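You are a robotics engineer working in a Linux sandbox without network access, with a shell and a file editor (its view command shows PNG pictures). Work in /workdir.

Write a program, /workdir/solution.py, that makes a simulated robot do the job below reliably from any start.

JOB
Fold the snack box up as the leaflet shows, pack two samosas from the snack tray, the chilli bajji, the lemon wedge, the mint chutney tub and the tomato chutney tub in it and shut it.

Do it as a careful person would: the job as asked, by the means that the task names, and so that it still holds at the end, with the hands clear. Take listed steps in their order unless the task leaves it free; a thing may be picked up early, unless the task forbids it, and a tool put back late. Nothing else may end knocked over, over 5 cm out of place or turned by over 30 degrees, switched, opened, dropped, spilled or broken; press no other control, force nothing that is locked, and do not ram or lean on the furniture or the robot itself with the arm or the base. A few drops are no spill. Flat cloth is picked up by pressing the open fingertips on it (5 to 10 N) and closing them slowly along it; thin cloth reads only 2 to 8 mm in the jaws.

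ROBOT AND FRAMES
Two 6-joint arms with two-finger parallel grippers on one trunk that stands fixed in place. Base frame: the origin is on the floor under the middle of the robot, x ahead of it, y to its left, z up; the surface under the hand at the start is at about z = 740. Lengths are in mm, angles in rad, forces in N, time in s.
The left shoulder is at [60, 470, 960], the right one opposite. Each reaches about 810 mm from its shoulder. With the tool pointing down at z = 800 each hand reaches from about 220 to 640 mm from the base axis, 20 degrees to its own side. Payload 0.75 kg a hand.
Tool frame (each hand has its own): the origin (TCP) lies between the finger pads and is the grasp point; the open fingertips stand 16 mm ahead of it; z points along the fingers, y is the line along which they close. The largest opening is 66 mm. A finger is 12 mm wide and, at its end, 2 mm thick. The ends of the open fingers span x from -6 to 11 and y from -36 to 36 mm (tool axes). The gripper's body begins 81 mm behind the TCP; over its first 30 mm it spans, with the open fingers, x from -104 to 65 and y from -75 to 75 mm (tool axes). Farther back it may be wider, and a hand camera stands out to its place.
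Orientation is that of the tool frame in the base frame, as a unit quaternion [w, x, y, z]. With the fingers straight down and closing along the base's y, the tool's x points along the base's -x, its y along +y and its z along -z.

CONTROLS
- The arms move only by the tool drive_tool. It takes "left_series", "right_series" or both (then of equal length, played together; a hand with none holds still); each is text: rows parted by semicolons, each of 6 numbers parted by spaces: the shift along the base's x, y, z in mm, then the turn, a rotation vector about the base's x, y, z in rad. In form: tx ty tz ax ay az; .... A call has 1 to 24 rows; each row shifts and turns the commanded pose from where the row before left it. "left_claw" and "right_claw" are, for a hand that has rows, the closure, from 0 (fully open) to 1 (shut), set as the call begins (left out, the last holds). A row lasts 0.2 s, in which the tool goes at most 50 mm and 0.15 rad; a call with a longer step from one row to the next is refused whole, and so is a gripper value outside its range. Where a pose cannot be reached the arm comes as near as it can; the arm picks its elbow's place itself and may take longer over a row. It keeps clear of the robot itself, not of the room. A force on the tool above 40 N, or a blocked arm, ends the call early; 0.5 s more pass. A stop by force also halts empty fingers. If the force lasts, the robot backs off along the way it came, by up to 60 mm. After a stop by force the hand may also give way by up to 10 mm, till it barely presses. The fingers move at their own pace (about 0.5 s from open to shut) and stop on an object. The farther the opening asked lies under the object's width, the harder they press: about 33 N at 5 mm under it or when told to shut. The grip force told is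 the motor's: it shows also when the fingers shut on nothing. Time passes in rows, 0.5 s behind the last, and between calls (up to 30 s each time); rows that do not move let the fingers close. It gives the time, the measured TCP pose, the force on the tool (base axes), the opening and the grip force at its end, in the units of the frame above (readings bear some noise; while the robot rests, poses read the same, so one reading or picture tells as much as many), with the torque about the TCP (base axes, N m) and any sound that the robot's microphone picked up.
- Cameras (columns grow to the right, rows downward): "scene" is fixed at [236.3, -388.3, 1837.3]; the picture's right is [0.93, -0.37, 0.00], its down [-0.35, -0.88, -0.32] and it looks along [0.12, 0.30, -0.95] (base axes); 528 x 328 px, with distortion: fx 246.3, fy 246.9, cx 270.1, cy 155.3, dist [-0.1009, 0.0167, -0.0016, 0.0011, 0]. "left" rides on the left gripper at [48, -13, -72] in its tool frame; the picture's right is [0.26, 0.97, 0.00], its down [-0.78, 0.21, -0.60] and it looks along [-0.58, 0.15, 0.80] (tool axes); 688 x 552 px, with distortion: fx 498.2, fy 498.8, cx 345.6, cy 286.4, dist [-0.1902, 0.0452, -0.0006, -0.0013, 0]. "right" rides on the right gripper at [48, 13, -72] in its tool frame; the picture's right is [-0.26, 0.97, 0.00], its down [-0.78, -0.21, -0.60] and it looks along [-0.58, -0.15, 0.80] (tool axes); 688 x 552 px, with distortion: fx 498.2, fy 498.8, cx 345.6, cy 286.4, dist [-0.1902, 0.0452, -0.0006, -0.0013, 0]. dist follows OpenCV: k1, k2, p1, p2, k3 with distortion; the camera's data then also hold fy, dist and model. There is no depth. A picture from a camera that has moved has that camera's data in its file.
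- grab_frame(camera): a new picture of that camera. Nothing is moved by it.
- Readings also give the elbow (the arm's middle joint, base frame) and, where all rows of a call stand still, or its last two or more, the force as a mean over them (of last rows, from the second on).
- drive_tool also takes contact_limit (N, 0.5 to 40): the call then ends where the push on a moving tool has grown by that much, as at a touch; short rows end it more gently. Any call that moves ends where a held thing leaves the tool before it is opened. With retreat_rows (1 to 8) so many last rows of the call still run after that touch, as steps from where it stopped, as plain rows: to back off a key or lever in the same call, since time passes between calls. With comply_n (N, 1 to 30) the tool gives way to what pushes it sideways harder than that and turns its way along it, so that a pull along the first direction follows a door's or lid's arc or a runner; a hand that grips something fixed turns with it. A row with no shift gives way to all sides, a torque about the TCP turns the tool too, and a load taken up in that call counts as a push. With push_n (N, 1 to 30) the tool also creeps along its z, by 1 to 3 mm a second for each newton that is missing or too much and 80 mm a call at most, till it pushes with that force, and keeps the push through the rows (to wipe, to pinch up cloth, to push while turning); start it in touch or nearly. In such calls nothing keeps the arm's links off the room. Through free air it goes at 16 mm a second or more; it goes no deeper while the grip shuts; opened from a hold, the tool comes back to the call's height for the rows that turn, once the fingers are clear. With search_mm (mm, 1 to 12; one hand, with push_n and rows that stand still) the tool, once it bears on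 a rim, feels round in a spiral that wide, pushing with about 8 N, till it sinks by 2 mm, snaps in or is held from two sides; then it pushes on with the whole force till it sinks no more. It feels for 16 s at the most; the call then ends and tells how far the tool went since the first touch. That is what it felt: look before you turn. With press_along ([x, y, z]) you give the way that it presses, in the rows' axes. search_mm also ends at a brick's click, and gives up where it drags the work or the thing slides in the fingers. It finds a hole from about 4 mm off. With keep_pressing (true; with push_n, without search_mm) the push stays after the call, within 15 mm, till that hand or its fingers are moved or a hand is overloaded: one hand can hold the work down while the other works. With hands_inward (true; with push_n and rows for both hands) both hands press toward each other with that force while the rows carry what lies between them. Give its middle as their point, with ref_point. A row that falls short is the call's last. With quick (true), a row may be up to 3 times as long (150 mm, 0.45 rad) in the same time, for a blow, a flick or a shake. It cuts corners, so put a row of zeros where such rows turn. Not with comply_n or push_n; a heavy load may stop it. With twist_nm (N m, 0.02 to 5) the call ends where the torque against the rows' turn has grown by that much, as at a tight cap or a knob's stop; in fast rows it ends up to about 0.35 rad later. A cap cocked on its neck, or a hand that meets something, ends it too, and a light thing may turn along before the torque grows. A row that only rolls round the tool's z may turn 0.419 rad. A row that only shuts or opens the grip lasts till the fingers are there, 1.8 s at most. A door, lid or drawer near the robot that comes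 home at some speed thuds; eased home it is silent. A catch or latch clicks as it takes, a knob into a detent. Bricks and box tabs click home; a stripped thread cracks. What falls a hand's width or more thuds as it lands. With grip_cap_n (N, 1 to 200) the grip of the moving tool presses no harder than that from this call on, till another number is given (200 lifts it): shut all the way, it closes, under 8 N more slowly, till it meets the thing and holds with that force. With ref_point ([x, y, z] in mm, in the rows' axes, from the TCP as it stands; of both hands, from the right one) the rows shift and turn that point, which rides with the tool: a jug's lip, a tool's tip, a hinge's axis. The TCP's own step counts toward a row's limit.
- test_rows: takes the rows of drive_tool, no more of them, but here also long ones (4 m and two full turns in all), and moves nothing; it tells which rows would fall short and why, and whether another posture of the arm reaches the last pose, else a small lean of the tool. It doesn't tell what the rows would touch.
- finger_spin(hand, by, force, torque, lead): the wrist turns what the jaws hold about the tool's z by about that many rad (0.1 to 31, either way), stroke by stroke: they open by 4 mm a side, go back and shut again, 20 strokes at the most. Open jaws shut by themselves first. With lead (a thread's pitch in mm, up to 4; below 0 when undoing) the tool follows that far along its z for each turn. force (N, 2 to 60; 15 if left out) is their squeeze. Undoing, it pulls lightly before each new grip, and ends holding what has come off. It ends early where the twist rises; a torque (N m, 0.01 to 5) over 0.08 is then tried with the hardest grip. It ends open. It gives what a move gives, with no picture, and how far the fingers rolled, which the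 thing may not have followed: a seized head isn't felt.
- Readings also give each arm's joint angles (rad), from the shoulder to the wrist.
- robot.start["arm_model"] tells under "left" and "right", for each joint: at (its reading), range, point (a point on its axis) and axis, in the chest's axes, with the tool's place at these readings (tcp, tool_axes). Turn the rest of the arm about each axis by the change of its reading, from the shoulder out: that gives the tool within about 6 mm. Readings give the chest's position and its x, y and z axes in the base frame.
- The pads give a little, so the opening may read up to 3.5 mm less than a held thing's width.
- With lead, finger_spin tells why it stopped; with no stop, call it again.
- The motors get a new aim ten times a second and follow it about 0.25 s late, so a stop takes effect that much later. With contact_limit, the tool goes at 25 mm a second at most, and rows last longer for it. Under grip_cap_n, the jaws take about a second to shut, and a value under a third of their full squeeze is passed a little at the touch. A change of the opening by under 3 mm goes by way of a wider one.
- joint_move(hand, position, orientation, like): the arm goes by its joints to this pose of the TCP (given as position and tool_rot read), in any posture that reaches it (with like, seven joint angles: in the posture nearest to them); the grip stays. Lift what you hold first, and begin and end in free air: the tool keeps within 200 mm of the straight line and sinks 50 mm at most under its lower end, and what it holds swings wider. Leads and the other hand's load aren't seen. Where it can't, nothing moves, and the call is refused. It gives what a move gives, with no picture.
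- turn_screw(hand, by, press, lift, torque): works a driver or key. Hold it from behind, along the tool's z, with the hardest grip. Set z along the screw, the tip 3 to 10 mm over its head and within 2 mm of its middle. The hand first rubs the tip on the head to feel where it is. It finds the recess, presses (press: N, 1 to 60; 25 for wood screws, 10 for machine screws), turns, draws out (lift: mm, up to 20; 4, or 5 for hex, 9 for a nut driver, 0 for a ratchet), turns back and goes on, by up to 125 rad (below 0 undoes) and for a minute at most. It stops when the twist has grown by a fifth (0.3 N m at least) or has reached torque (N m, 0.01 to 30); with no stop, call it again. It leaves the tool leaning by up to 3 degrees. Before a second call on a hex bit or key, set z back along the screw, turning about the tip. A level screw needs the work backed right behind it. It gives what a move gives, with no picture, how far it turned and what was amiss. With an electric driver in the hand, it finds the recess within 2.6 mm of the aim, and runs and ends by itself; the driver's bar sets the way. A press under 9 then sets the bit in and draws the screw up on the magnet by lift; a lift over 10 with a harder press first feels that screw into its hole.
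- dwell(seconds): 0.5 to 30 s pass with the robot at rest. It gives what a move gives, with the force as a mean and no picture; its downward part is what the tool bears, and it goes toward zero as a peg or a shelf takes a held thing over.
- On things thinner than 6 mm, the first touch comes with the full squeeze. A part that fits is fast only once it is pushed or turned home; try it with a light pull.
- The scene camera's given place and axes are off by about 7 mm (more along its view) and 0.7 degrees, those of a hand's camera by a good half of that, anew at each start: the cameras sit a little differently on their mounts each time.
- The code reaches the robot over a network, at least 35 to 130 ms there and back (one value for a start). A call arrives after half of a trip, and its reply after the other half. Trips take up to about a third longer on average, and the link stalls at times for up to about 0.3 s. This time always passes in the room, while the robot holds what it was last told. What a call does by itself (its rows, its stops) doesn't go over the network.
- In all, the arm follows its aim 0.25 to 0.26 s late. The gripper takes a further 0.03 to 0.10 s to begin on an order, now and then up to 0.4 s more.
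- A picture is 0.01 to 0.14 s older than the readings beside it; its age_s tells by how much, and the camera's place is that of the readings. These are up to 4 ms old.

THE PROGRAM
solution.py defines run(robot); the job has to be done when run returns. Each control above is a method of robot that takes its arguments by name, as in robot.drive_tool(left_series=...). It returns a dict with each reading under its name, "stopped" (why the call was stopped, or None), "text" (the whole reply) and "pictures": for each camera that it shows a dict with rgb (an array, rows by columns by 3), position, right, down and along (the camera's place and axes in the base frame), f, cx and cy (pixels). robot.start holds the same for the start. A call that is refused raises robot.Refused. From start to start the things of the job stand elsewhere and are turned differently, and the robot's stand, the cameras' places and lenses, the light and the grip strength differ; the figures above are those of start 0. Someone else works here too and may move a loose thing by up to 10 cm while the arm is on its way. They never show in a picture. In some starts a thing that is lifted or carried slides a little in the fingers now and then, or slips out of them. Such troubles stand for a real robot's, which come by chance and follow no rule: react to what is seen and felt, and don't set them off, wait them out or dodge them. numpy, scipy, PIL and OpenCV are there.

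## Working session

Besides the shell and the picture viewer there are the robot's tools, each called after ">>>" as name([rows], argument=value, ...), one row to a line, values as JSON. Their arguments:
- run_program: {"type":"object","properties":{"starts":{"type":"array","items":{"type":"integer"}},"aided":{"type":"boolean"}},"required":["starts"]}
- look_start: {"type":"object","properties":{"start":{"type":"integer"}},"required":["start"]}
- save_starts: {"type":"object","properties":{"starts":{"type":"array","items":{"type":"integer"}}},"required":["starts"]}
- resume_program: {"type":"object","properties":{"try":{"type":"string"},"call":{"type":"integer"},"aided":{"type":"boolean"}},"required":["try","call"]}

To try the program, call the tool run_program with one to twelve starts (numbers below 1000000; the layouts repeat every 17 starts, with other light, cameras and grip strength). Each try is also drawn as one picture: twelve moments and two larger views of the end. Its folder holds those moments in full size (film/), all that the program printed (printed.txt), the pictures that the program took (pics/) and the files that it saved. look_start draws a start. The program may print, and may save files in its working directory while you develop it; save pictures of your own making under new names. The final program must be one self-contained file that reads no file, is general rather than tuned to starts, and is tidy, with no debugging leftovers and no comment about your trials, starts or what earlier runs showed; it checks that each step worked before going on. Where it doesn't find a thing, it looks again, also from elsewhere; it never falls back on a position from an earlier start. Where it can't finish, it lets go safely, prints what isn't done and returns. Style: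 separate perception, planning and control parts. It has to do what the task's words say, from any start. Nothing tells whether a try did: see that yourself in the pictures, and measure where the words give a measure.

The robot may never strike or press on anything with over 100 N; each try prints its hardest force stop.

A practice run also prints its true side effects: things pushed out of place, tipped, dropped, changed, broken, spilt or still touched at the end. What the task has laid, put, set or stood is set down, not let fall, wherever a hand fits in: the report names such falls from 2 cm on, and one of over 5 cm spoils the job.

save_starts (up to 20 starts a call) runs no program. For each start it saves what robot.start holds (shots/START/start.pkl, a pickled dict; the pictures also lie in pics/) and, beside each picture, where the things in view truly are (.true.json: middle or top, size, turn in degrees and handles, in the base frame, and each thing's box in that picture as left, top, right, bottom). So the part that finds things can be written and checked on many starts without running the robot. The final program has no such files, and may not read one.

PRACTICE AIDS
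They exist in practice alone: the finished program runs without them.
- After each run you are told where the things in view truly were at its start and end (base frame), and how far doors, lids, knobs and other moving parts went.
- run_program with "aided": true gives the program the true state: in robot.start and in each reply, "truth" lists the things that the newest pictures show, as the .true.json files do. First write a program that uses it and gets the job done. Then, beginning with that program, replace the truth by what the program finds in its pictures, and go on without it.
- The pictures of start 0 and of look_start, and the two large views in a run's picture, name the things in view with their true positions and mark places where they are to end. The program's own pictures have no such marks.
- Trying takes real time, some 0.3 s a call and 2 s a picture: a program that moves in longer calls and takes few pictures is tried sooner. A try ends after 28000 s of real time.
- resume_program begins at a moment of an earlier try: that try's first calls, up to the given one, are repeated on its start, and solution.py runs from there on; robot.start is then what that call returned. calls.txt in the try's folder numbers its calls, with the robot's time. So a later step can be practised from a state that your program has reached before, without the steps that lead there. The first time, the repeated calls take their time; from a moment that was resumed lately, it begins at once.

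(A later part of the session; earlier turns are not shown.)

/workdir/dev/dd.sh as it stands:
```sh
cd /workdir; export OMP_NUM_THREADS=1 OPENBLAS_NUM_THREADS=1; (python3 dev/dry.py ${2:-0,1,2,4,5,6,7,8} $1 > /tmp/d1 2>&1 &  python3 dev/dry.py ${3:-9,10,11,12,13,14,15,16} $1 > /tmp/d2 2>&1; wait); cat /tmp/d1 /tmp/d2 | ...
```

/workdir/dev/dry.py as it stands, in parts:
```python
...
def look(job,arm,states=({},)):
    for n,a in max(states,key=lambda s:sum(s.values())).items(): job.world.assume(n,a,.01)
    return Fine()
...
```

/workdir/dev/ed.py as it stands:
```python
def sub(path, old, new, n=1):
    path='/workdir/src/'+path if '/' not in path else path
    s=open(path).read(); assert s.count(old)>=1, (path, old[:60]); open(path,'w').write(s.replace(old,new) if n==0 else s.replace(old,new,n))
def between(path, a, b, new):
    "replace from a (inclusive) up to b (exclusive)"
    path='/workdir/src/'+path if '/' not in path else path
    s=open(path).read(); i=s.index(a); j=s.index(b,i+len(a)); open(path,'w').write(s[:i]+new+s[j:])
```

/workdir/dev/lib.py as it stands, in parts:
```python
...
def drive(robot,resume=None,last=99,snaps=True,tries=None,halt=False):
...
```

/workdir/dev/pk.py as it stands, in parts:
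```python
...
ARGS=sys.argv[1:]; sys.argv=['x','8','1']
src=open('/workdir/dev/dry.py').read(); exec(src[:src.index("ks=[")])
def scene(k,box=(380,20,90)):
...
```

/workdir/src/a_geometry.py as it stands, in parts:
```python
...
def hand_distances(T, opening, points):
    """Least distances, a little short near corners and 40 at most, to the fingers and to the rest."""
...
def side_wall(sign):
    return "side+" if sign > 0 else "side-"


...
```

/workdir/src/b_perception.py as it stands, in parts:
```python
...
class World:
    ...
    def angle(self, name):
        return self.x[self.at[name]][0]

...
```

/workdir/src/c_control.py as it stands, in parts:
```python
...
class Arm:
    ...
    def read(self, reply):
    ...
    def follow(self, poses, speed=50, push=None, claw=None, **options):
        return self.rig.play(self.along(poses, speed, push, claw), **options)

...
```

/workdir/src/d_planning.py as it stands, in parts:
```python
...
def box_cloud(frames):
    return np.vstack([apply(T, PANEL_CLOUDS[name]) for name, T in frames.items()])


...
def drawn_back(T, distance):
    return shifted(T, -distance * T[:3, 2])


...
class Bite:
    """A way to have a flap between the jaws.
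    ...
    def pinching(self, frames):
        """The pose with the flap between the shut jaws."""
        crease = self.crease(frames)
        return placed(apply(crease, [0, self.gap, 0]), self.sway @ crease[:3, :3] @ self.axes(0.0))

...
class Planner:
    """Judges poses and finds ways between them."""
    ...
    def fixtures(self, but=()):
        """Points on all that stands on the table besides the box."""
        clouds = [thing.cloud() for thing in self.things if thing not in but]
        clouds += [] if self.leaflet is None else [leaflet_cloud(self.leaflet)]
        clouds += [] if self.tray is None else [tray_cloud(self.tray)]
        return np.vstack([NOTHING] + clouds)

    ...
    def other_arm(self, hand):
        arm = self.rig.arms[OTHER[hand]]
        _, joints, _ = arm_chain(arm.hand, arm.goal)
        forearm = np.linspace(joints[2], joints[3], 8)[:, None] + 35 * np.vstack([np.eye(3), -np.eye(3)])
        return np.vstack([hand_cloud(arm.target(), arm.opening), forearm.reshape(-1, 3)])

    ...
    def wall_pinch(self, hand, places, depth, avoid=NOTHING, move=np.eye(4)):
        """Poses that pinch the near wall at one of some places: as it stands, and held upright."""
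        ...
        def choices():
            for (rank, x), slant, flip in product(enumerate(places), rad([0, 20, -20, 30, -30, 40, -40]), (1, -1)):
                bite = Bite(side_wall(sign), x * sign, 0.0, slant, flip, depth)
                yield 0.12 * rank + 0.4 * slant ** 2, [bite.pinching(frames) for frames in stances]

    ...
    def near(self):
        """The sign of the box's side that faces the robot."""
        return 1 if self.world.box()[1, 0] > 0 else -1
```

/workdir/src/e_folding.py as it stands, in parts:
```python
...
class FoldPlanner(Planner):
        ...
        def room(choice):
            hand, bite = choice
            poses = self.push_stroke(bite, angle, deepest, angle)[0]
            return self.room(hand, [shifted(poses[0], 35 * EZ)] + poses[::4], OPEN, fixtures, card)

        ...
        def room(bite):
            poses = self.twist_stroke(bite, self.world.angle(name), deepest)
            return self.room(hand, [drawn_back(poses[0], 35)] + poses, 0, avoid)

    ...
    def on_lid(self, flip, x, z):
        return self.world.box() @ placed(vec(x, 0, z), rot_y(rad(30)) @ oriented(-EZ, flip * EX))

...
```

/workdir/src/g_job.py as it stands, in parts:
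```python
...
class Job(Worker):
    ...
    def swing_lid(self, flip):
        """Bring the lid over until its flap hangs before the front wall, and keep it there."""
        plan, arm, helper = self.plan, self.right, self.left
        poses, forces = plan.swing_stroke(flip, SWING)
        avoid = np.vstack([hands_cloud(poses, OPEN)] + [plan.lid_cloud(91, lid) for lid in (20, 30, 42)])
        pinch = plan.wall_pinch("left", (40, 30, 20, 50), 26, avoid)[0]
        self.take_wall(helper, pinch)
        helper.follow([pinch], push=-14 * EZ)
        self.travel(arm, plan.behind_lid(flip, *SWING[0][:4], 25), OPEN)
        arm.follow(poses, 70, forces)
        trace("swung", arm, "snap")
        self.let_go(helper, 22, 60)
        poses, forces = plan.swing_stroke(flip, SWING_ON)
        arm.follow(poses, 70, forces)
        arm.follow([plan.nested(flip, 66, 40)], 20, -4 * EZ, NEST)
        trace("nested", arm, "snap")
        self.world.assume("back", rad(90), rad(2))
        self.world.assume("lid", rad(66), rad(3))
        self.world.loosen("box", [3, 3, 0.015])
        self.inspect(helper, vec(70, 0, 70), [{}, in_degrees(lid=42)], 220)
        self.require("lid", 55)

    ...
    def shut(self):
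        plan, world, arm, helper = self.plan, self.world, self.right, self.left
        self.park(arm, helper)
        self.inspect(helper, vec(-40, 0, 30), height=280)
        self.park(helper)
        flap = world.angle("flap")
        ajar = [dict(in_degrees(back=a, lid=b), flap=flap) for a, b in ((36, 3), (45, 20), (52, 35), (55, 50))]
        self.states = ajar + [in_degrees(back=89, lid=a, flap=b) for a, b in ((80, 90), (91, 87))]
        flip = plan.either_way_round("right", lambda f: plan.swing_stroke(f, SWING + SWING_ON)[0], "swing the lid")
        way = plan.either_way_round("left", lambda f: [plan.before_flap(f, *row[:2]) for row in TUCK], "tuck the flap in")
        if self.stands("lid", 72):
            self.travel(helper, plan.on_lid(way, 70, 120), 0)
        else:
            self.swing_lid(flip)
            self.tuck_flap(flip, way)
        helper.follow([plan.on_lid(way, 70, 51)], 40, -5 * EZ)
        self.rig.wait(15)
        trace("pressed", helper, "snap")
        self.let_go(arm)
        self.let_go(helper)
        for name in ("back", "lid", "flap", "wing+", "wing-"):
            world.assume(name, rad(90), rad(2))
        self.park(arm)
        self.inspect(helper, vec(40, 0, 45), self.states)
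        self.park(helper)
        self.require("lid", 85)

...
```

View /workdir/runs/051_start8/film.png

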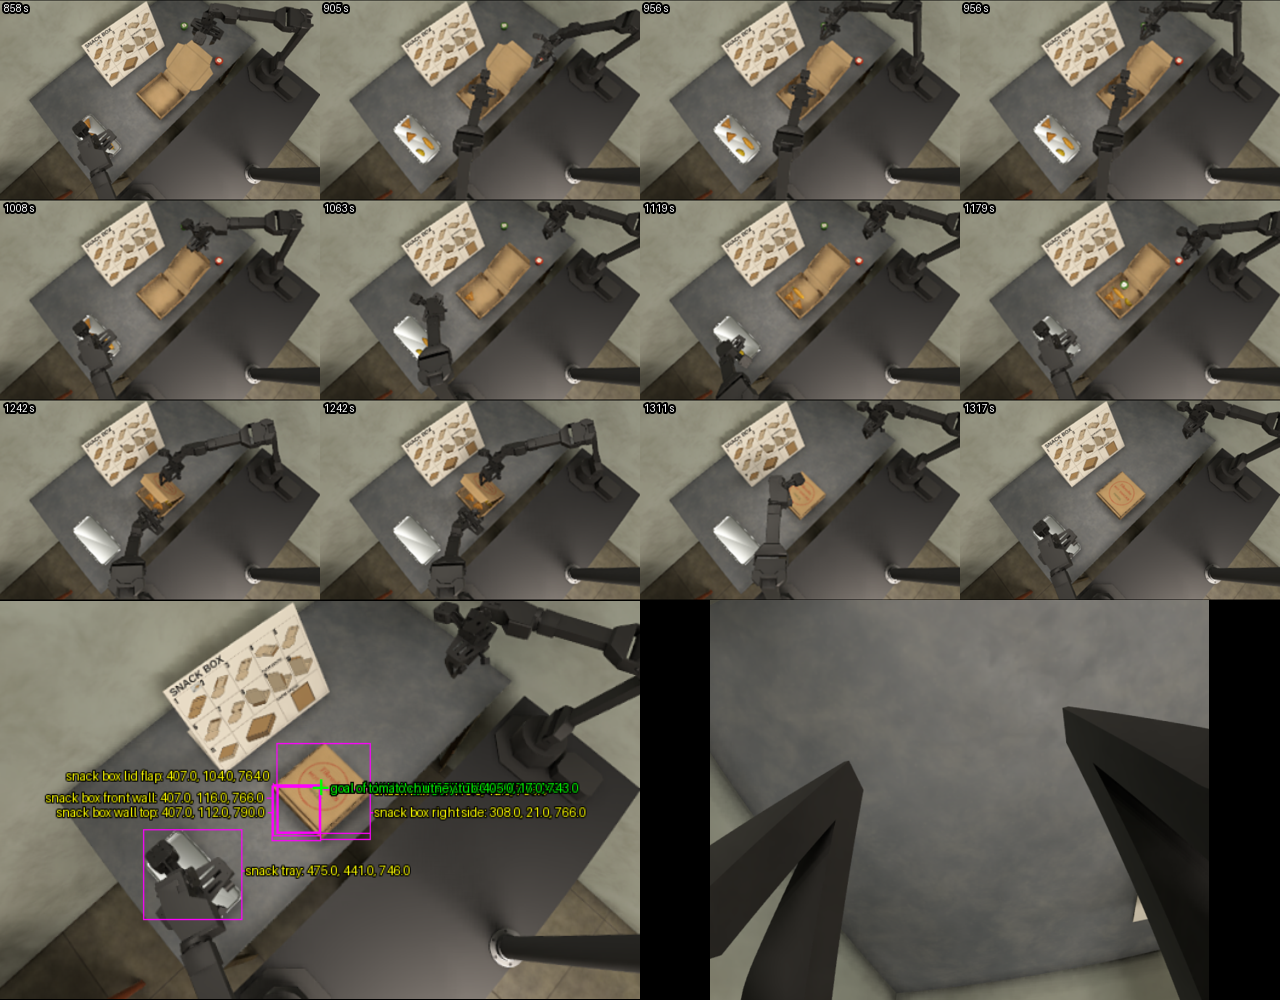

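```bash
cd /workdir; python - <<'EOF'
exec(open('/workdir/dev/ed.py').read())
sub('g_job.py','helper.follow([plan.on_lid(way, 70, 51)], 40, -5 * EZ)','helper.follow([plan.on_lid(way, 70, 52)], 40, -4 * EZ)')
sub('/workdir/dev/dry.py',"    for n,a in max(states,key=lambda s:sum(s.values())).items()","    for n,a in (states[0] if 'lid' in states[-1] and len(states)==2 and not states[0] else max(states,key=lambda s:sum(s.values()))).items()")
EOF
time dev/dd.sh 17
```

```text
0 9s  <2> move the mint chutney (7,1.2); carry the mint chutney(12,1.2); BRING [430.  30.] 90 <5> BRING [365.  20.] 90; take hold of the box(4,0.1) <11> carry the samosa(12,1.1) <12> carry the samosa(12,1.5) <13> carry the chilli bajji(12,1.4) <14> carry the lemon wedge(12,1.5) <15> carry the mint chutney(12,2.6) <16> carry the tomato chutn(12,3.4) <17> take hold of the box(3,0.2)
1 9s  <2> BRING [430.  50.] 90 <8> BRING [365.  30.] 90 <11> carry the samosa(12,1.6) <12> carry the samosa(12,2.4) <13> carry the chilli bajji(12,2.0) <14> carry the lemon wedge(12,1.9) <15> carry the mint chutney(12,3.0) <16> carry the tomato chutn(12,4.1) <17> take hold of the box(3,0.2)
2 9s  <2> BRING [430.  20.] 90 <11> carry the samosa(12,1.7) <12> carry the samosa(12,2.1) <13> carry the chilli bajji(12,1.4) <14> carry the lemon wedge(12,1.3) <15> carry the mint chutney(12,3.9) <16> carry the tomato chutn(11,3.0) <17> take hold of the box(3,0.2)
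4 23s  <2> BRING [430.  20.] 90 <11> move the samosa(5,0.1); carry the samosa(10,1.6) <12> move the samosa(3,3.0); carry the samosa(12,1.6) <13> carry the chilli bajji(12,2.2) <14> move the lemon wedge(7,1.8); carry the lemon wedge(12,2.0) <15> carry the mint chutney(12,4.1) <16> move the tomato chutne(2,0.3); carry the tomato chutn(12,4.0) <17> take hold of the box(3,0.2)
5 9s  <2> move the tomato chutne(7,3.0); carry the tomato chutn(12,1.2); BRING [430.  20.] 90 <11> carry the samosa(12,1.1) <12> carry the samosa(12,1.4) <13> carry the chilli bajji(12,1.8) <14> carry the lemon wedge(12,1.9) <15> carry the mint chutney(12,4.4) <16> carry the tomato chutn(12,3.7) <17> take hold of the box(3,0.2)
6 10s  <2> BRING [430.  20.] 90 <8> move the tomato chutne(7,1.2); carry the tomato chutn(12,1.2) <11> carry the samosa(12,2.2) <12> carry the samosa(12,1.9) <13> carry the chilli bajji(12,1.2) <14> carry the lemon wedge(12,1.1) <15> carry the mint chutney(12,4.1) <16> carry the tomato chutn(12,4.4) <17> take hold of the box(3,0.2)
7 10s  <2> BRING [430. -40.] 90 <5> BRING [365. -50.] 90; take hold of the box(4,0.1) <8> BRING [380.  20.] 90 <11> carry the samosa(12,1.1) <12> carry the samosa(12,1.4) <13> carry the chilli bajji(12,1.5) <14> carry the lemon wedge(12,1.5) <15> carry the mint chutney(11,3.3) <16> carry the tomato chutn(12,4.0) <17> take hold of the box(3,0.2)
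8 9s  <5> !r[145, 318] BODY3; !r[146, 318] BODY3; !r[319, 522] BODY3 <8> BRING [380.  20.] 96 <11> carry the samosa(12,1.4) <12> carry the samosa(12,2.5) <13> carry the chilli bajji(9,2.2) <14> carry the lemon wedge(11,2.1) <15> carry the mint chutney(12,3.5) <16> carry the tomato chutn(12,3.7) <17> take hold of the box(3,0.2)
9 10s  <2> BRING [430. -20.] 90 <5> BRING [365. -50.] 90; take hold of the box(4,0.1) <8> BRING [380.  20.] 90 <11> carry the samosa(12,2.4) <12> carry the samosa(12,1.6) <13> carry the chilli bajji(12,1.7) <14> carry the lemon wedge(12,1.6) <15> carry the mint chutney(11,2.2) <16> carry the tomato chutn(12,3.3) <17> take hold of the box(3,0.2)
10 9s  <8> BRING [365.  20.] 84 <11> carry the samosa(12,1.8) <12> carry the samosa(12,2.1) <13> carry the chilli bajji(12,1.4) <14> carry the lemon wedge(12,1.4) <15> carry the mint chutney(12,3.5) <16> carry the tomato chutn(8,3.2) <17> take hold of the box(3,0.2)
11 9s  <2> BRING [430.  20.] 90 <11> carry the samosa(12,1.2) <12> carry the samosa(12,1.6) <13> carry the chilli bajji(12,1.9) <14> carry the lemon wedge(12,2.0) <15> carry the mint chutney(12,2.8) <16> carry the tomato chutn(12,2.4) <17> take hold of the box(3,0.2)
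12 9s  <2> BRING [422.   0.] 90 <11> carry the samosa(12,1.6) <12> carry the samosa(12,1.9) <13> carry the chilli bajji(12,1.2) <14> carry the lemon wedge(5,2.2) <15> carry the mint chutney(12,3.3) <16> carry the tomato chutn(12,3.8) <17> take hold of the box(3,0.2)
13 9s  <2> BRING [430.  20.] 90 <5> BRING [380.   0.] 90 <11> carry the samosa(12,1.5) <12> carry the samosa(12,2.4) <13> carry the chilli bajji(12,1.2) <14> carry the lemon wedge(12,2.0) <15> carry the mint chutney(12,2.7) <16> carry the tomato chutn(12,3.8) <17> take hold of the box(3,0.2)
14 9s  <2> BRING [430.  10.] 90 <11> carry the samosa(12,1.5) <12> carry the samosa(12,1.8) <13> carry the chilli bajji(12,2.1) <14> carry the lemon wedge(12,2.0) <15> carry the mint chutney(12,3.8) <16> carry the tomato chutn(12,3.4) <17> take hold of the box(3,0.2)
15 11s  <2> BRING [430.  20.] 90 <8> move the mint chutney (7,1.2) <11> carry the samosa(6,1.5) <12> carry the samosa(12,1.2) <13> carry the chilli bajji(12,2.1) <14> carry the lemon wedge(12,2.0) <15> carry the mint chutney(12,3.7) <16> carry the tomato chutn(12,4.2) <17> take hold of the box(3,0.2)
16 10s  <2> BRING [422.  60.] 90 <8> move the mint chutney (7,2.1); carry the mint chutney(12,1.5); BRING [380.  20.] 90 <11> carry the samosa(12,2.5) <12> carry the samosa(12,2.2) <13> carry the chilli bajji(12,1.5) <14> carry the lemon wedge(12,1.4) <15> carry the mint chutney(12,3.7) <16> carry the tomato chutn(12,3.7) <17> take hold of the box(3,0.2)
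real	1m29.348s
user	2m44.420s
sys	0m0.350s
```

```bash
cd /workdir; cat > /tmp/wp.py <<'EOF'
import sys
sys.argv=['x','0','17']
src=open('/workdir/dev/dry.py').read()
pre,post=src.split("ks=[int(a)")
exec(pre)
old=Planner.wall_pinch
def wp(self,hand,places,depth,avoid=NOTHING,move=np.eye(4)):
    sign, frames = self.near(), self.world.frames()
    stances = frames, self.world.frames(**{side_wall(sign): rad(92)})
    card, fixed = box_cloud(frames), np.vstack([self.fixtures(), self.other_arm(hand)])
    walls = box_cloud({name: T for name, T in frames.items() if name not in ("floor", side_wall(sign))})
    walls = walls[walls[:, 2] > TABLE_Z + 12]
    rows=[]
    for x,slant,flip in product(places, [0, 20, -20, 30, -30, 40, -40], (1, -1)):
        b=Bite(side_wall(sign), x * sign, 0.0, rad(slant), flip, depth); first,held=[b.pinching(f) for f in stances]; w=[drawn_back(first,45),first]
        r=(self.room(hand,w,20,fixed,card),2.5*min(min(hand_distances(T,20,walls)) for T in w),self.room(hand,[held,move@held],10,np.vstack([fixed,avoid])),self.room(hand,[drawn_back(held,45)],10,np.vstack([fixed,avoid])))
        rows.append((min(r),x,slant,flip,np.round(r)))
    print(hand,places,np.degrees(self.world.angle('side+')).round()); [print('  ',r[1:]) for r in sorted(rows,key=lambda r:-r[0])[:5]]
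    return old(self,hand,places,depth,avoid,move)
Planner.wall_pinch=wp
exec("ks=[int(a)"+post)
EOF
python /tmp/wp.py | cut -c1-150
```

```text
right (-60, -40, -20, 0) 85.0
   (-20, 0, -1, array([ 33., 100.,  37.,  40.]))
   (-60, 0, -1, array([33., 56., 40., 40.]))
   (-40, 0, -1, array([33., 94., 40., 40.]))
   (-20, 20, -1, array([30., 64., 31., 40.]))
   (0, 20, -1, array([30., 63., 31., 40.]))
right (-40, -55, -68) 85.0
   (-68, 20, -1, array([ 8., 29.,  5., 21.]))
   (-55, 20, -1, array([ 8., 34.,  5., 17.]))
   (-40, 20, -1, array([ 8., 49.,  4., 12.]))
   (-55, 40, -1, array([ 3., 21., 19., 23.]))
   (-68, 40, -1, array([ 3., 23., 21., 24.]))
left (-25, -40, -10) 90.0
   (-25, -20, -1, array([ 17., 100.,  17.,  20.]))
   (-10, -20, -1, array([ 17., 100.,  24.,  30.]))
   (-40, -30, -1, array([15., 41., 16., 26.]))
   (-10, -40, -1, array([13., 45., 17., 20.]))
   (-25, -30, -1, array([13., 60., 18., 24.]))
left (40, 30, 20, 50) 90.0
   (40, -40, -1, array([17.,  3.,  9., 14.]))
   (30, -40, -1, array([14., 15.,  2.,  6.]))
   (50, -30, -1, array([10., 10.,  1., -2.]))
   (20, -40, -1, array([17., 27., -6., -1.]))
   (50, -40, -1, array([17., -9., 17., 22.]))
0 11s  <2> move the mint chutney (7,1.2); carry the mint chutney(12,1.2); BRING [430.  30.] 90 <5> BRING [365.  20.] 90; take hold of the box(4,0.1) <
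```

```bash
cd /workdir; sed -i 's/\[0, 20, -20, 30, -30, 40, -40\]/[0,10,-10, 20, -20, 30, -30, 40, -40,50,-50]/; s/rows.append((min(r),x,slant,flip,np.round(r)))/q=self.world.readings_for(hand,held); rows.append((min(r),x,slant,flip,np.round(r),None if q is None else (np.round(hand_distances(held,10,avoid)),round(body_clearance(forward(hand,q),10)),(100*np.minimum(q-Q_LOW,Q_HIGH-q)).round())))/; s/\[:5\]/[:7]/' /tmp/wp.py; python /tmp/wp.py | cut -c1-170 | tail -26
```

```text
   (-60, -10, -1, array([29., 69., 37., 40.]), (array([40., 40.]), 27, array([188.,  31., 104., 285.,  83., 257.])))
right (-40, -55, -68) 85.0
   (-68, 10, 1, array([19., 35., 23., 23.]), (array([33., 23.]), 19, array([195.,  58., 128., 272.,  45.,  50.])))
   (-55, 10, 1, array([19., 44., 10., 12.]), (array([33., 10.]), 19, array([193.,  55., 133., 273.,  48.,  48.])))
   (-68, 20, -1, array([ 8., 29.,  5., 21.]), (array([40.,  5.]), 13, array([198.,  62., 116., 246.,  26., 210.])))
   (-55, 20, -1, array([ 8., 34.,  5., 17.]), (array([40.,  5.]), 13, array([196.,  60., 121., 249.,  28., 214.])))
   (-68, 10, -1, array([21., 31.,  4.,  4.]), (array([40.,  4.]), 20, array([194.,  57., 131., 273.,  47., 237.])))
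   (-40, 20, -1, array([ 8., 49.,  4., 12.]), (array([37.,  4.]), 13, array([195.,  57., 127., 251.,  30., 218.])))
   (-55, 40, -1, array([ 3., 21., 19., 23.]), (array([40., 31.]), 11, array([205.,  62.,  97., 127.,  16.,  88.])))
left (-25, -40, -10) 90.0
   (-25, -20, -1, array([ 17., 100.,  17.,  20.]), (array([40., 17.]), 12, array([193.,  52., 135., 254.,  33.,  63.])))
   (-10, -20, -1, array([ 17., 100.,  24.,  30.]), (array([40., 30.]), 12, array([194.,  55., 128., 252.,  30.,  67.])))
   (-40, -30, -1, array([15., 41., 16., 26.]), (array([40., 16.]), 11, array([195.,  52., 127., 215.,  16., 101.])))
   (-10, -40, -1, array([13., 45., 17., 20.]), (array([40., 40.]), 11, array([202.,  57., 104., 131.,  14., 191.])))
   (-25, -30, -1, array([13., 60., 18., 24.]), (array([40., 29.]), 11, array([196.,  55., 121., 209.,  15., 108.])))
   (-25, -40, -1, array([12., 23., 16., 19.]), (array([40., 40.]), 11, array([200.,  55., 110., 137.,  13., 183.])))
   (-10, -30, -1, array([12., 79., 17., 23.]), (array([40., 40.]), 11, array([198.,  58., 115., 203.,  14., 116.])))
left (40, 30, 20, 50) 90.0
   (40, -40, -1, array([17.,  3.,  9., 14.]), (array([40.,  9.]), 11, array([210.,  66.,  87., 121.,  19., 210.])))
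   (30, -40, -1, array([14., 15.,  2.,  6.]), (array([40.,  2.]), 11, array([209.,  65.,  90., 123.,  18., 206.])))
   (50, -30, -1, array([10., 10.,  1., -2.]), (array([40.,  1.]), 12, array([207.,  70.,  94., 183.,  13., 146.])))
   (20, -50, -1, array([-1., -3.,  5., 23.]), (array([40.,  9.]), 11, array([211.,  59.,  87.,  84.,  35., 246.])))
   (20, -40, -1, array([17., 27., -6., -1.]), (array([40., -6.]), 11, array([207.,  63.,  94., 125.,  17., 202.])))
   (50, -40, -1, array([17., -9., 17., 22.]), (array([40., 17.]), 11, array([212.,  67.,  84., 119.,  20., 214.])))
   (40, -50, 1, array([ 9.,  7., -9., 31.]), (array([40., -9.]), 11, array([214.,  62.,  82.,  86.,  37.,  38.])))
0 12s  <2> move the mint chutney (7,1.2); carry the mint chutney(12,1.2); BRING [430.  30.] 90 <5> BRING [365.  20.] 90; take hold of the box(4,0.1) <11> carry the samosa
```

```bash
cd /workdir; python - <<'EOF'
exec(open('/workdir/dev/ed.py').read())
sub('d_planning.py','rad([0, 20, -20, 30, -30, 40, -40]), (1, -1)):\n                bite = Bite(side_wall','rad(range(-40, 41, 10)), (1, -1)):\n                bite = Bite(side_wall')
sub('g_job.py','plan.wall_pinch("left", (40, 30, 20, 50), 26, avoid)','plan.wall_pinch("left", (40, 35, 45, 30), 30, avoid)')
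EOF
python /tmp/wp.py | cut -c1-170 | tail -8; cat > solution.py <<'EOF'
exec(open('/workdir/dev/lib.py').read())
def run(robot): drive(robot, snaps=False)
EOF
```

```text
   (40, -40, -1, array([17., 12.,  7., 11.]), (array([40.,  7.]), 11, array([210.,  67.,  87., 123.,  19., 207.])))
   (45, -40, -1, array([17.,  6., 10., 15.]), (array([40., 10.]), 11, array([211.,  68.,  86., 122.,  19., 209.])))
   (35, -40, -1, array([17., 18.,  3.,  7.]), (array([40.,  3.]), 11, array([210.,  67.,  89., 124.,  18., 205.])))
   (30, -40, -1, array([17., 24., -1.,  4.]), (array([40., -1.]), 11, array([209.,  66.,  90., 125.,  18., 203.])))
   (30, -50, -1, array([ 1., -2.,  9., 26.]), (array([40., 13.]), 11, array([213.,  61.,  83.,  86.,  36., 247.])))
   (45, -50, 1, array([17.,  5., -2., 39.]), (array([40., -2.]), 11, array([215.,  64.,  80.,  87.,  37.,  39.])))
   (40, -50, 1, array([14., 14., -6., 38.]), (array([40., -6.]), 11, array([214.,  63.,  81.,  87.,  37.,  40.])))
0 11s  <2> move the mint chutney (7,1.2); carry the mint chutney(12,1.2); BRING [430.  30.] 90 <5> BRING [365.  20.] 90 <11> carry the samosa(12,1.1) <12> carry the samos
```

>>> run_program(starts=[0,2,7], aided=true)

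```text
start 0: the program ran to its end; ended at 1017 s after 396 calls; force stops 3, the hardest at 51 N; side effects: none; picture: runs/052_start0/film.png
truly, at the start (base frame, mm): snack box middle [461.0, 15.0, 741.0], turned 158.0 degrees; samosa middle [375.0, 326.0, 762.0], turned -34.0 degrees; snack box inside top [460.0, 13.0, 743.0], turned 158.0 degrees; samosa middle [430.0, 365.0, 762.0], turned 26.0 degrees; chilli bajji middle [450.0, 465.0, 756.0], turned 56.0 degrees; lemon wedge middle [500.0, 437.0, 755.0], turned 66.0 degrees; mint chutney tub middle [421.0, -384.0, 755.0], turned 104.0 degrees; tomato chutney tub middle [470.0, -486.0, 755.0], turned 14.0 degrees; snack box right back ear middle [304.0, -50.0, 741.0], turned to 0.0 degrees (shut 90.0, open 0.0); snack box right front ear middle [396.0, 174.0, 741.0], turned to -0.0 degrees (shut 90.0, open 0.0); snack tray middle [438.0, 395.0, 746.0], turned -34.0 degrees; snack box right side middle [349.0, 61.0, 741.0], turned to 0.0 degrees (shut 90.0, open 0.0); snack box right lid wing middle [267.0, -164.0, 741.0], turned to 0.0 degrees (shut 90.0, open 0.0); snack box back wall middle [415.0, -97.0, 741.0], turned to -0.0 degrees (shut 90.0, open 0.0); snack box lid middle [370.0, -204.0, 741.0], turned to 0.0 degrees (shut 90.0, open 0.0); snack box inner wall middle [528.0, 176.0, 741.0], turned to 0.0 degrees (shut 90.0, open 0.0)
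truly, at the end (base frame, mm): snack box middle [392.0, 12.0, 741.0], turned 179.0 degrees; samosa middle [375.0, 326.0, 762.0], turned -34.0 degrees; snack box inside top [392.0, 10.0, 743.0], turned 179.0 degrees; samosa middle [430.0, 365.0, 762.0], turned 26.0 degrees; chilli bajji middle [450.0, 465.0, 756.0], turned 56.0 degrees; lemon wedge middle [500.0, 437.0, 755.0], turned 66.0 degrees; mint chutney tub middle [543.0, -415.0, 755.0], turned 103.0 degrees; tomato chutney tub middle [470.0, -486.0, 755.0], turned 14.0 degrees; snack box lid flap middle [386.0, -335.0, 742.0], turned to 0.1 degrees (shut 90.0, open 0.0); snack tray middle [438.0, 395.0, 746.0], turned -34.0 degrees; snack box right lid wing middle [277.0, -225.0, 742.0], turned to 0.1 degrees (shut 90.0, open 0.0); snack box lid middle [388.0, -224.0, 741.0], turned to -0.0 degrees (shut 90.0, open 0.0); snack box inner wall middle [395.0, 151.0, 778.0], turned to 74.1 degrees (shut 90.0, open 0.0); snack box left lid wing middle [499.0, -229.0, 742.0], turned to 0.9 degrees (shut 90.0, open 0.0); snack box wall top middle [395.0, 158.0, 754.0], turned to 27.5 degrees (shut 90.0, open 0.0); snack box right back ear middle [291.0, -106.0, 765.0], turned to -0.5 degrees (shut 90.0, open 0.0)
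truly, parts that move: snack box right back ear turns from 90 (shut) to 0 (open) degrees: 0 at the start, -13.6 to 0.2 on the way, -0.5 at the end; snack box right front ear turns from 90 (shut) to 0 (open) degrees: -0 at the start, -0.9 to 149.5 on the way, 88.3 at the end; snack box right side turns from 90 (shut) to 0 (open) degrees: 0 at the start, 0 to 141.1 on the way, 83.8 at the end; snack box right lid wing turns from 90 (shut) to 0 (open) degrees: 0 at the start, 0 to 0.2 on the way, 0.1 at the end; snack box back wall turns from 90 (shut) to 0 (open) degrees: -0 at the start, -0.3 to 10.8 on the way, 0 at the end; snack box lid turns from 90 (shut) to 0 (open) degrees: 0 at the start, -0.1 to 1.3 on the way, -0 at the end; snack box inner wall turns from 90 (shut) to 0 (open) degrees: 0 at the start, 0 to 127.4 on the way, 74.1 at the end; snack box lid flap turns from 90 (shut) to 0 (open) degrees: 0 at the start, 0 to 0.2 on the way, 0.1 at the end

start 2: the program ran to its end; ended at 1013 s after 364 calls; force stops 1, the hardest at 40 N; side effects: none; picture: runs/052_start2/film.png
truly, at the start (base frame, mm): snack box middle [424.0, -28.0, 741.0], turned 170.0 degrees; samosa middle [589.0, 349.0, 762.0], turned -73.0 degrees; snack box inside top [423.0, -29.0, 743.0], turned 170.0 degrees; samosa middle [558.0, 410.0, 762.0], turned -133.0 degrees; chilli bajji middle [684.0, 313.0, 756.0], turned -43.0 degrees; lemon wedge middle [648.0, 268.0, 755.0], turned -33.0 degrees; mint chutney tub middle [380.0, -489.0, 755.0], turned -46.0 degrees; tomato chutney tub middle [504.0, -466.0, 755.0], turned -18.0 degrees; snack box right back ear middle [284.0, -125.0, 741.0], turned to 0.0 degrees (shut 90.0, open 0.0); snack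 box back wall middle [403.0, -147.0, 741.0], turned to -0.0 degrees (shut 90.0, open 0.0); snack box right side middle [305.0, -7.0, 741.0], turned to 0.0 degrees (shut 90.0, open 0.0); snack box right lid wing middle [273.0, -244.0, 741.0], turned to 0.0 degrees (shut 90.0, open 0.0); snack box lid middle [383.0, -260.0, 741.0], turned to 0.0 degrees (shut 90.0, open 0.0); snack box left back ear middle [521.0, -167.0, 741.0], turned to 0.0 degrees (shut 90.0, open 0.0); snack box left side middle [542.0, -49.0, 741.0], turned to 0.0 degrees (shut 90.0, open 0.0); snack box right front ear middle [326.0, 114.0, 741.0], turned to -0.0 degrees (shut 90.0, open 0.0)
truly, at the end (base frame, mm): snack box middle [411.0, 30.0, 741.0], turned 178.0 degrees; samosa middle [589.0, 349.0, 762.0], turned -73.0 degrees; snack box inside top [410.0, 28.0, 743.0], turned 178.0 degrees; samosa middle [558.0, 410.0, 762.0], turned -133.0 degrees; chilli bajji middle [684.0, 313.0, 756.0], turned -43.0 degrees; lemon wedge middle [648.0, 268.0, 755.0], turned -33.0 degrees; mint chutney tub middle [380.0, -489.0, 755.0], turned -46.0 degrees; tomato chutney tub middle [504.0, -466.0, 755.0], turned -18.0 degrees; snack box lid flap middle [400.0, -317.0, 742.0], turned to 0.1 degrees (shut 90.0, open 0.0); snack box right lid wing middle [292.0, -206.0, 742.0], turned to 0.2 degrees (shut 90.0, open 0.0); snack box inner wall middle [415.0, 179.0, 780.0], turned to 52.0 degrees (shut 90.0, open 0.0); snack box lid middle [403.0, -206.0, 742.0], turned to -0.1 degrees (shut 90.0, open 0.0); snack box wall top middle [415.0, 176.0, 754.0], turned to 24.5 degrees (shut 90.0, open 0.0); snack box right front ear middle [344.0, 126.0, 768.0], turned to 88.7 degrees (shut 90.0, open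 0.0); snack box left lid wing middle [514.0, -213.0, 742.0], turned to 0.8 degrees (shut 90.0, open 0.0); snack box front wall middle [414.0, 150.0, 747.0], turned to 12.6 degrees (shut 90.0, open 0.0)
truly, parts that move: snack box right back ear turns from 90 (shut) to 0 (open) degrees: 0 at the start, -19.1 to 0.1 on the way, -6.7 at the end; snack box back wall turns from 90 (shut) to 0 (open) degrees: -0 at the start, -0.4 to 10.8 on the way, 0.1 at the end; snack box right side turns from 90 (shut) to 0 (open) degrees: 0 at the start, 0 to 143 on the way, 84.8 at the end; snack box right lid wing turns from 90 (shut) to 0 (open) degrees: 0 at the start, 0 to 0.4 on the way, 0.2 at the end; snack box lid turns from 90 (shut) to 0 (open) degrees: 0 at the start, -0.2 to 0 on the way, -0.1 at the end; snack box left back ear turns from 90 (shut) to 0 (open) degrees: 0 at the start, -9.8 to 0.4 on the way, -0.5 at the end; snack box left side turns from 90 (shut) to 0 (open) degrees: 0 at the start, 0 to 139.2 on the way, 82.3 at the end; snack box right front ear turns from 90 (shut) to 0 (open) degrees: -0 at the start, -7.3 to 150.4 on the way, 88.7 at the end

start 7: the program ran to its end; ended at 1050 s after 472 calls; force stops 1, the hardest at 45 N; side effects: none; picture: runs/052_start7/film.png
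truly, at the start (base frame, mm): snack box middle [359.0, -87.0, 741.0], turned -161.0 degrees; samosa middle [406.0, 247.0, 762.0], turned -28.0 degrees; snack box inside top [359.0, -88.0, 743.0], turned -161.0 degrees; samosa middle [456.0, 292.0, 762.0], turned 32.0 degrees; chilli bajji middle [467.0, 393.0, 756.0], turned 62.0 degrees; lemon wedge middle [519.0, 370.0, 755.0], turned 72.0 degrees; mint chutney tub middle [627.0, -444.0, 755.0], turned 63.0 degrees; tomato chutney tub middle [336.0, -577.0, 755.0], turned -10.0 degrees; snack box left front ear middle [433.0, 68.0, 741.0], turned to -0.0 degrees (shut 90.0, open 0.0); snack box inner wall middle [302.0, 79.0, 741.0], turned to 0.0 degrees (shut 90.0, open 0.0); snack box wall top middle [311.0, 54.0, 741.0], turned to -0.0 degrees (shut 90.0, open 0.0); snack box front wall middle [320.0, 28.0, 741.0], turned to -0.0 degrees (shut 90.0, open 0.0); snack tray middle [462.0, 322.0, 746.0], turned -28.0 degrees; snack box right side middle [245.0, -126.0, 741.0], turned to 0.0 degrees (shut 90.0, open 0.0); snack box back wall middle [398.0, -201.0, 741.0], turned to -0.0 degrees (shut 90.0, open 0.0); snack box right back ear middle [284.0, -239.0, 741.0], turned to 0.0 degrees (shut 90.0, open 0.0)
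truly, at the end (base frame, mm): snack box middle [386.0, -47.0, 741.0], turned -179.0 degrees; samosa middle [406.0, 247.0, 762.0], turned -28.0 degrees; snack box inside top [386.0, -49.0, 743.0], turned -179.0 degrees; samosa middle [456.0, 292.0, 762.0], turned 32.0 degrees; chilli bajji middle [467.0, 393.0, 756.0], turned 62.0 degrees; lemon wedge middle [519.0, 370.0, 755.0], turned 72.0 degrees; mint chutney tub middle [627.0, -444.0, 755.0], turned 63.0 degrees; tomato chutney tub middle [336.0, -577.0, 755.0], turned -10.0 degrees; snack box lid flap middle [390.0, -394.0, 742.0], turned to 0.1 degrees (shut 90.0, open 0.0); snack box right lid wing middle [278.0, -288.0, 742.0], turned to 0.1 degrees (shut 90.0, open 0.0); snack box lid middle [389.0, -283.0, 742.0], turned to -0.0 degrees (shut 90.0, open 0.0); snack tray middle [462.0, 322.0, 746.0], turned -28.0 degrees; snack box right back ear middle [284.0, -168.0, 765.0], turned to -7.9 degrees (shut 90.0, open 0.0); snack box left lid wing middle [499.0, -285.0, 742.0], turned to 0.8 degrees (shut 90.0, open 0.0); snack box back wall middle [387.0, -168.0, 742.0], turned to 0.0 degrees (shut 90.0, open 0.0); snack box left back ear middle [488.0, -166.0, 765.0], turned to -0.6 degrees (shut 90.0, open 0.0)
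truly, parts that move: snack box left front ear turns from 90 (shut) to 0 (open) degrees: -0 at the start, -10.2 to 147.8 on the way, 87 at the end; snack box inner wall turns from 90 (shut) to 0 (open) degrees: 0 at the start, 0 to 97.3 on the way, 43.3 at the end; snack box wall top turns from 90 (shut) to 0 (open) degrees: -0 at the start, -0 to 97.9 on the way, 45 at the end; snack box front wall turns from 90 (shut) to 0 (open) degrees: -0 at the start, -0 to 90.6 on the way, 13.1 at the end; snack box right side turns from 90 (shut) to 0 (open) degrees: 0 at the start, 0 to 143.6 on the way, 82.7 at the end; snack box back wall turns from 90 (shut) to 0 (open) degrees: -0 at the start, -0.1 to 2.8 on the way, 0 at the end; snack box right back ear turns from 90 (shut) to 0 (open) degrees: 0 at the start, -20.9 to 0.1 on the way, -7.9 at the end; snack box right lid wing turns from 90 (shut) to 0 (open) degrees: 0 at the start, 0 to 0.2 on the way, 0.1 at the end
```

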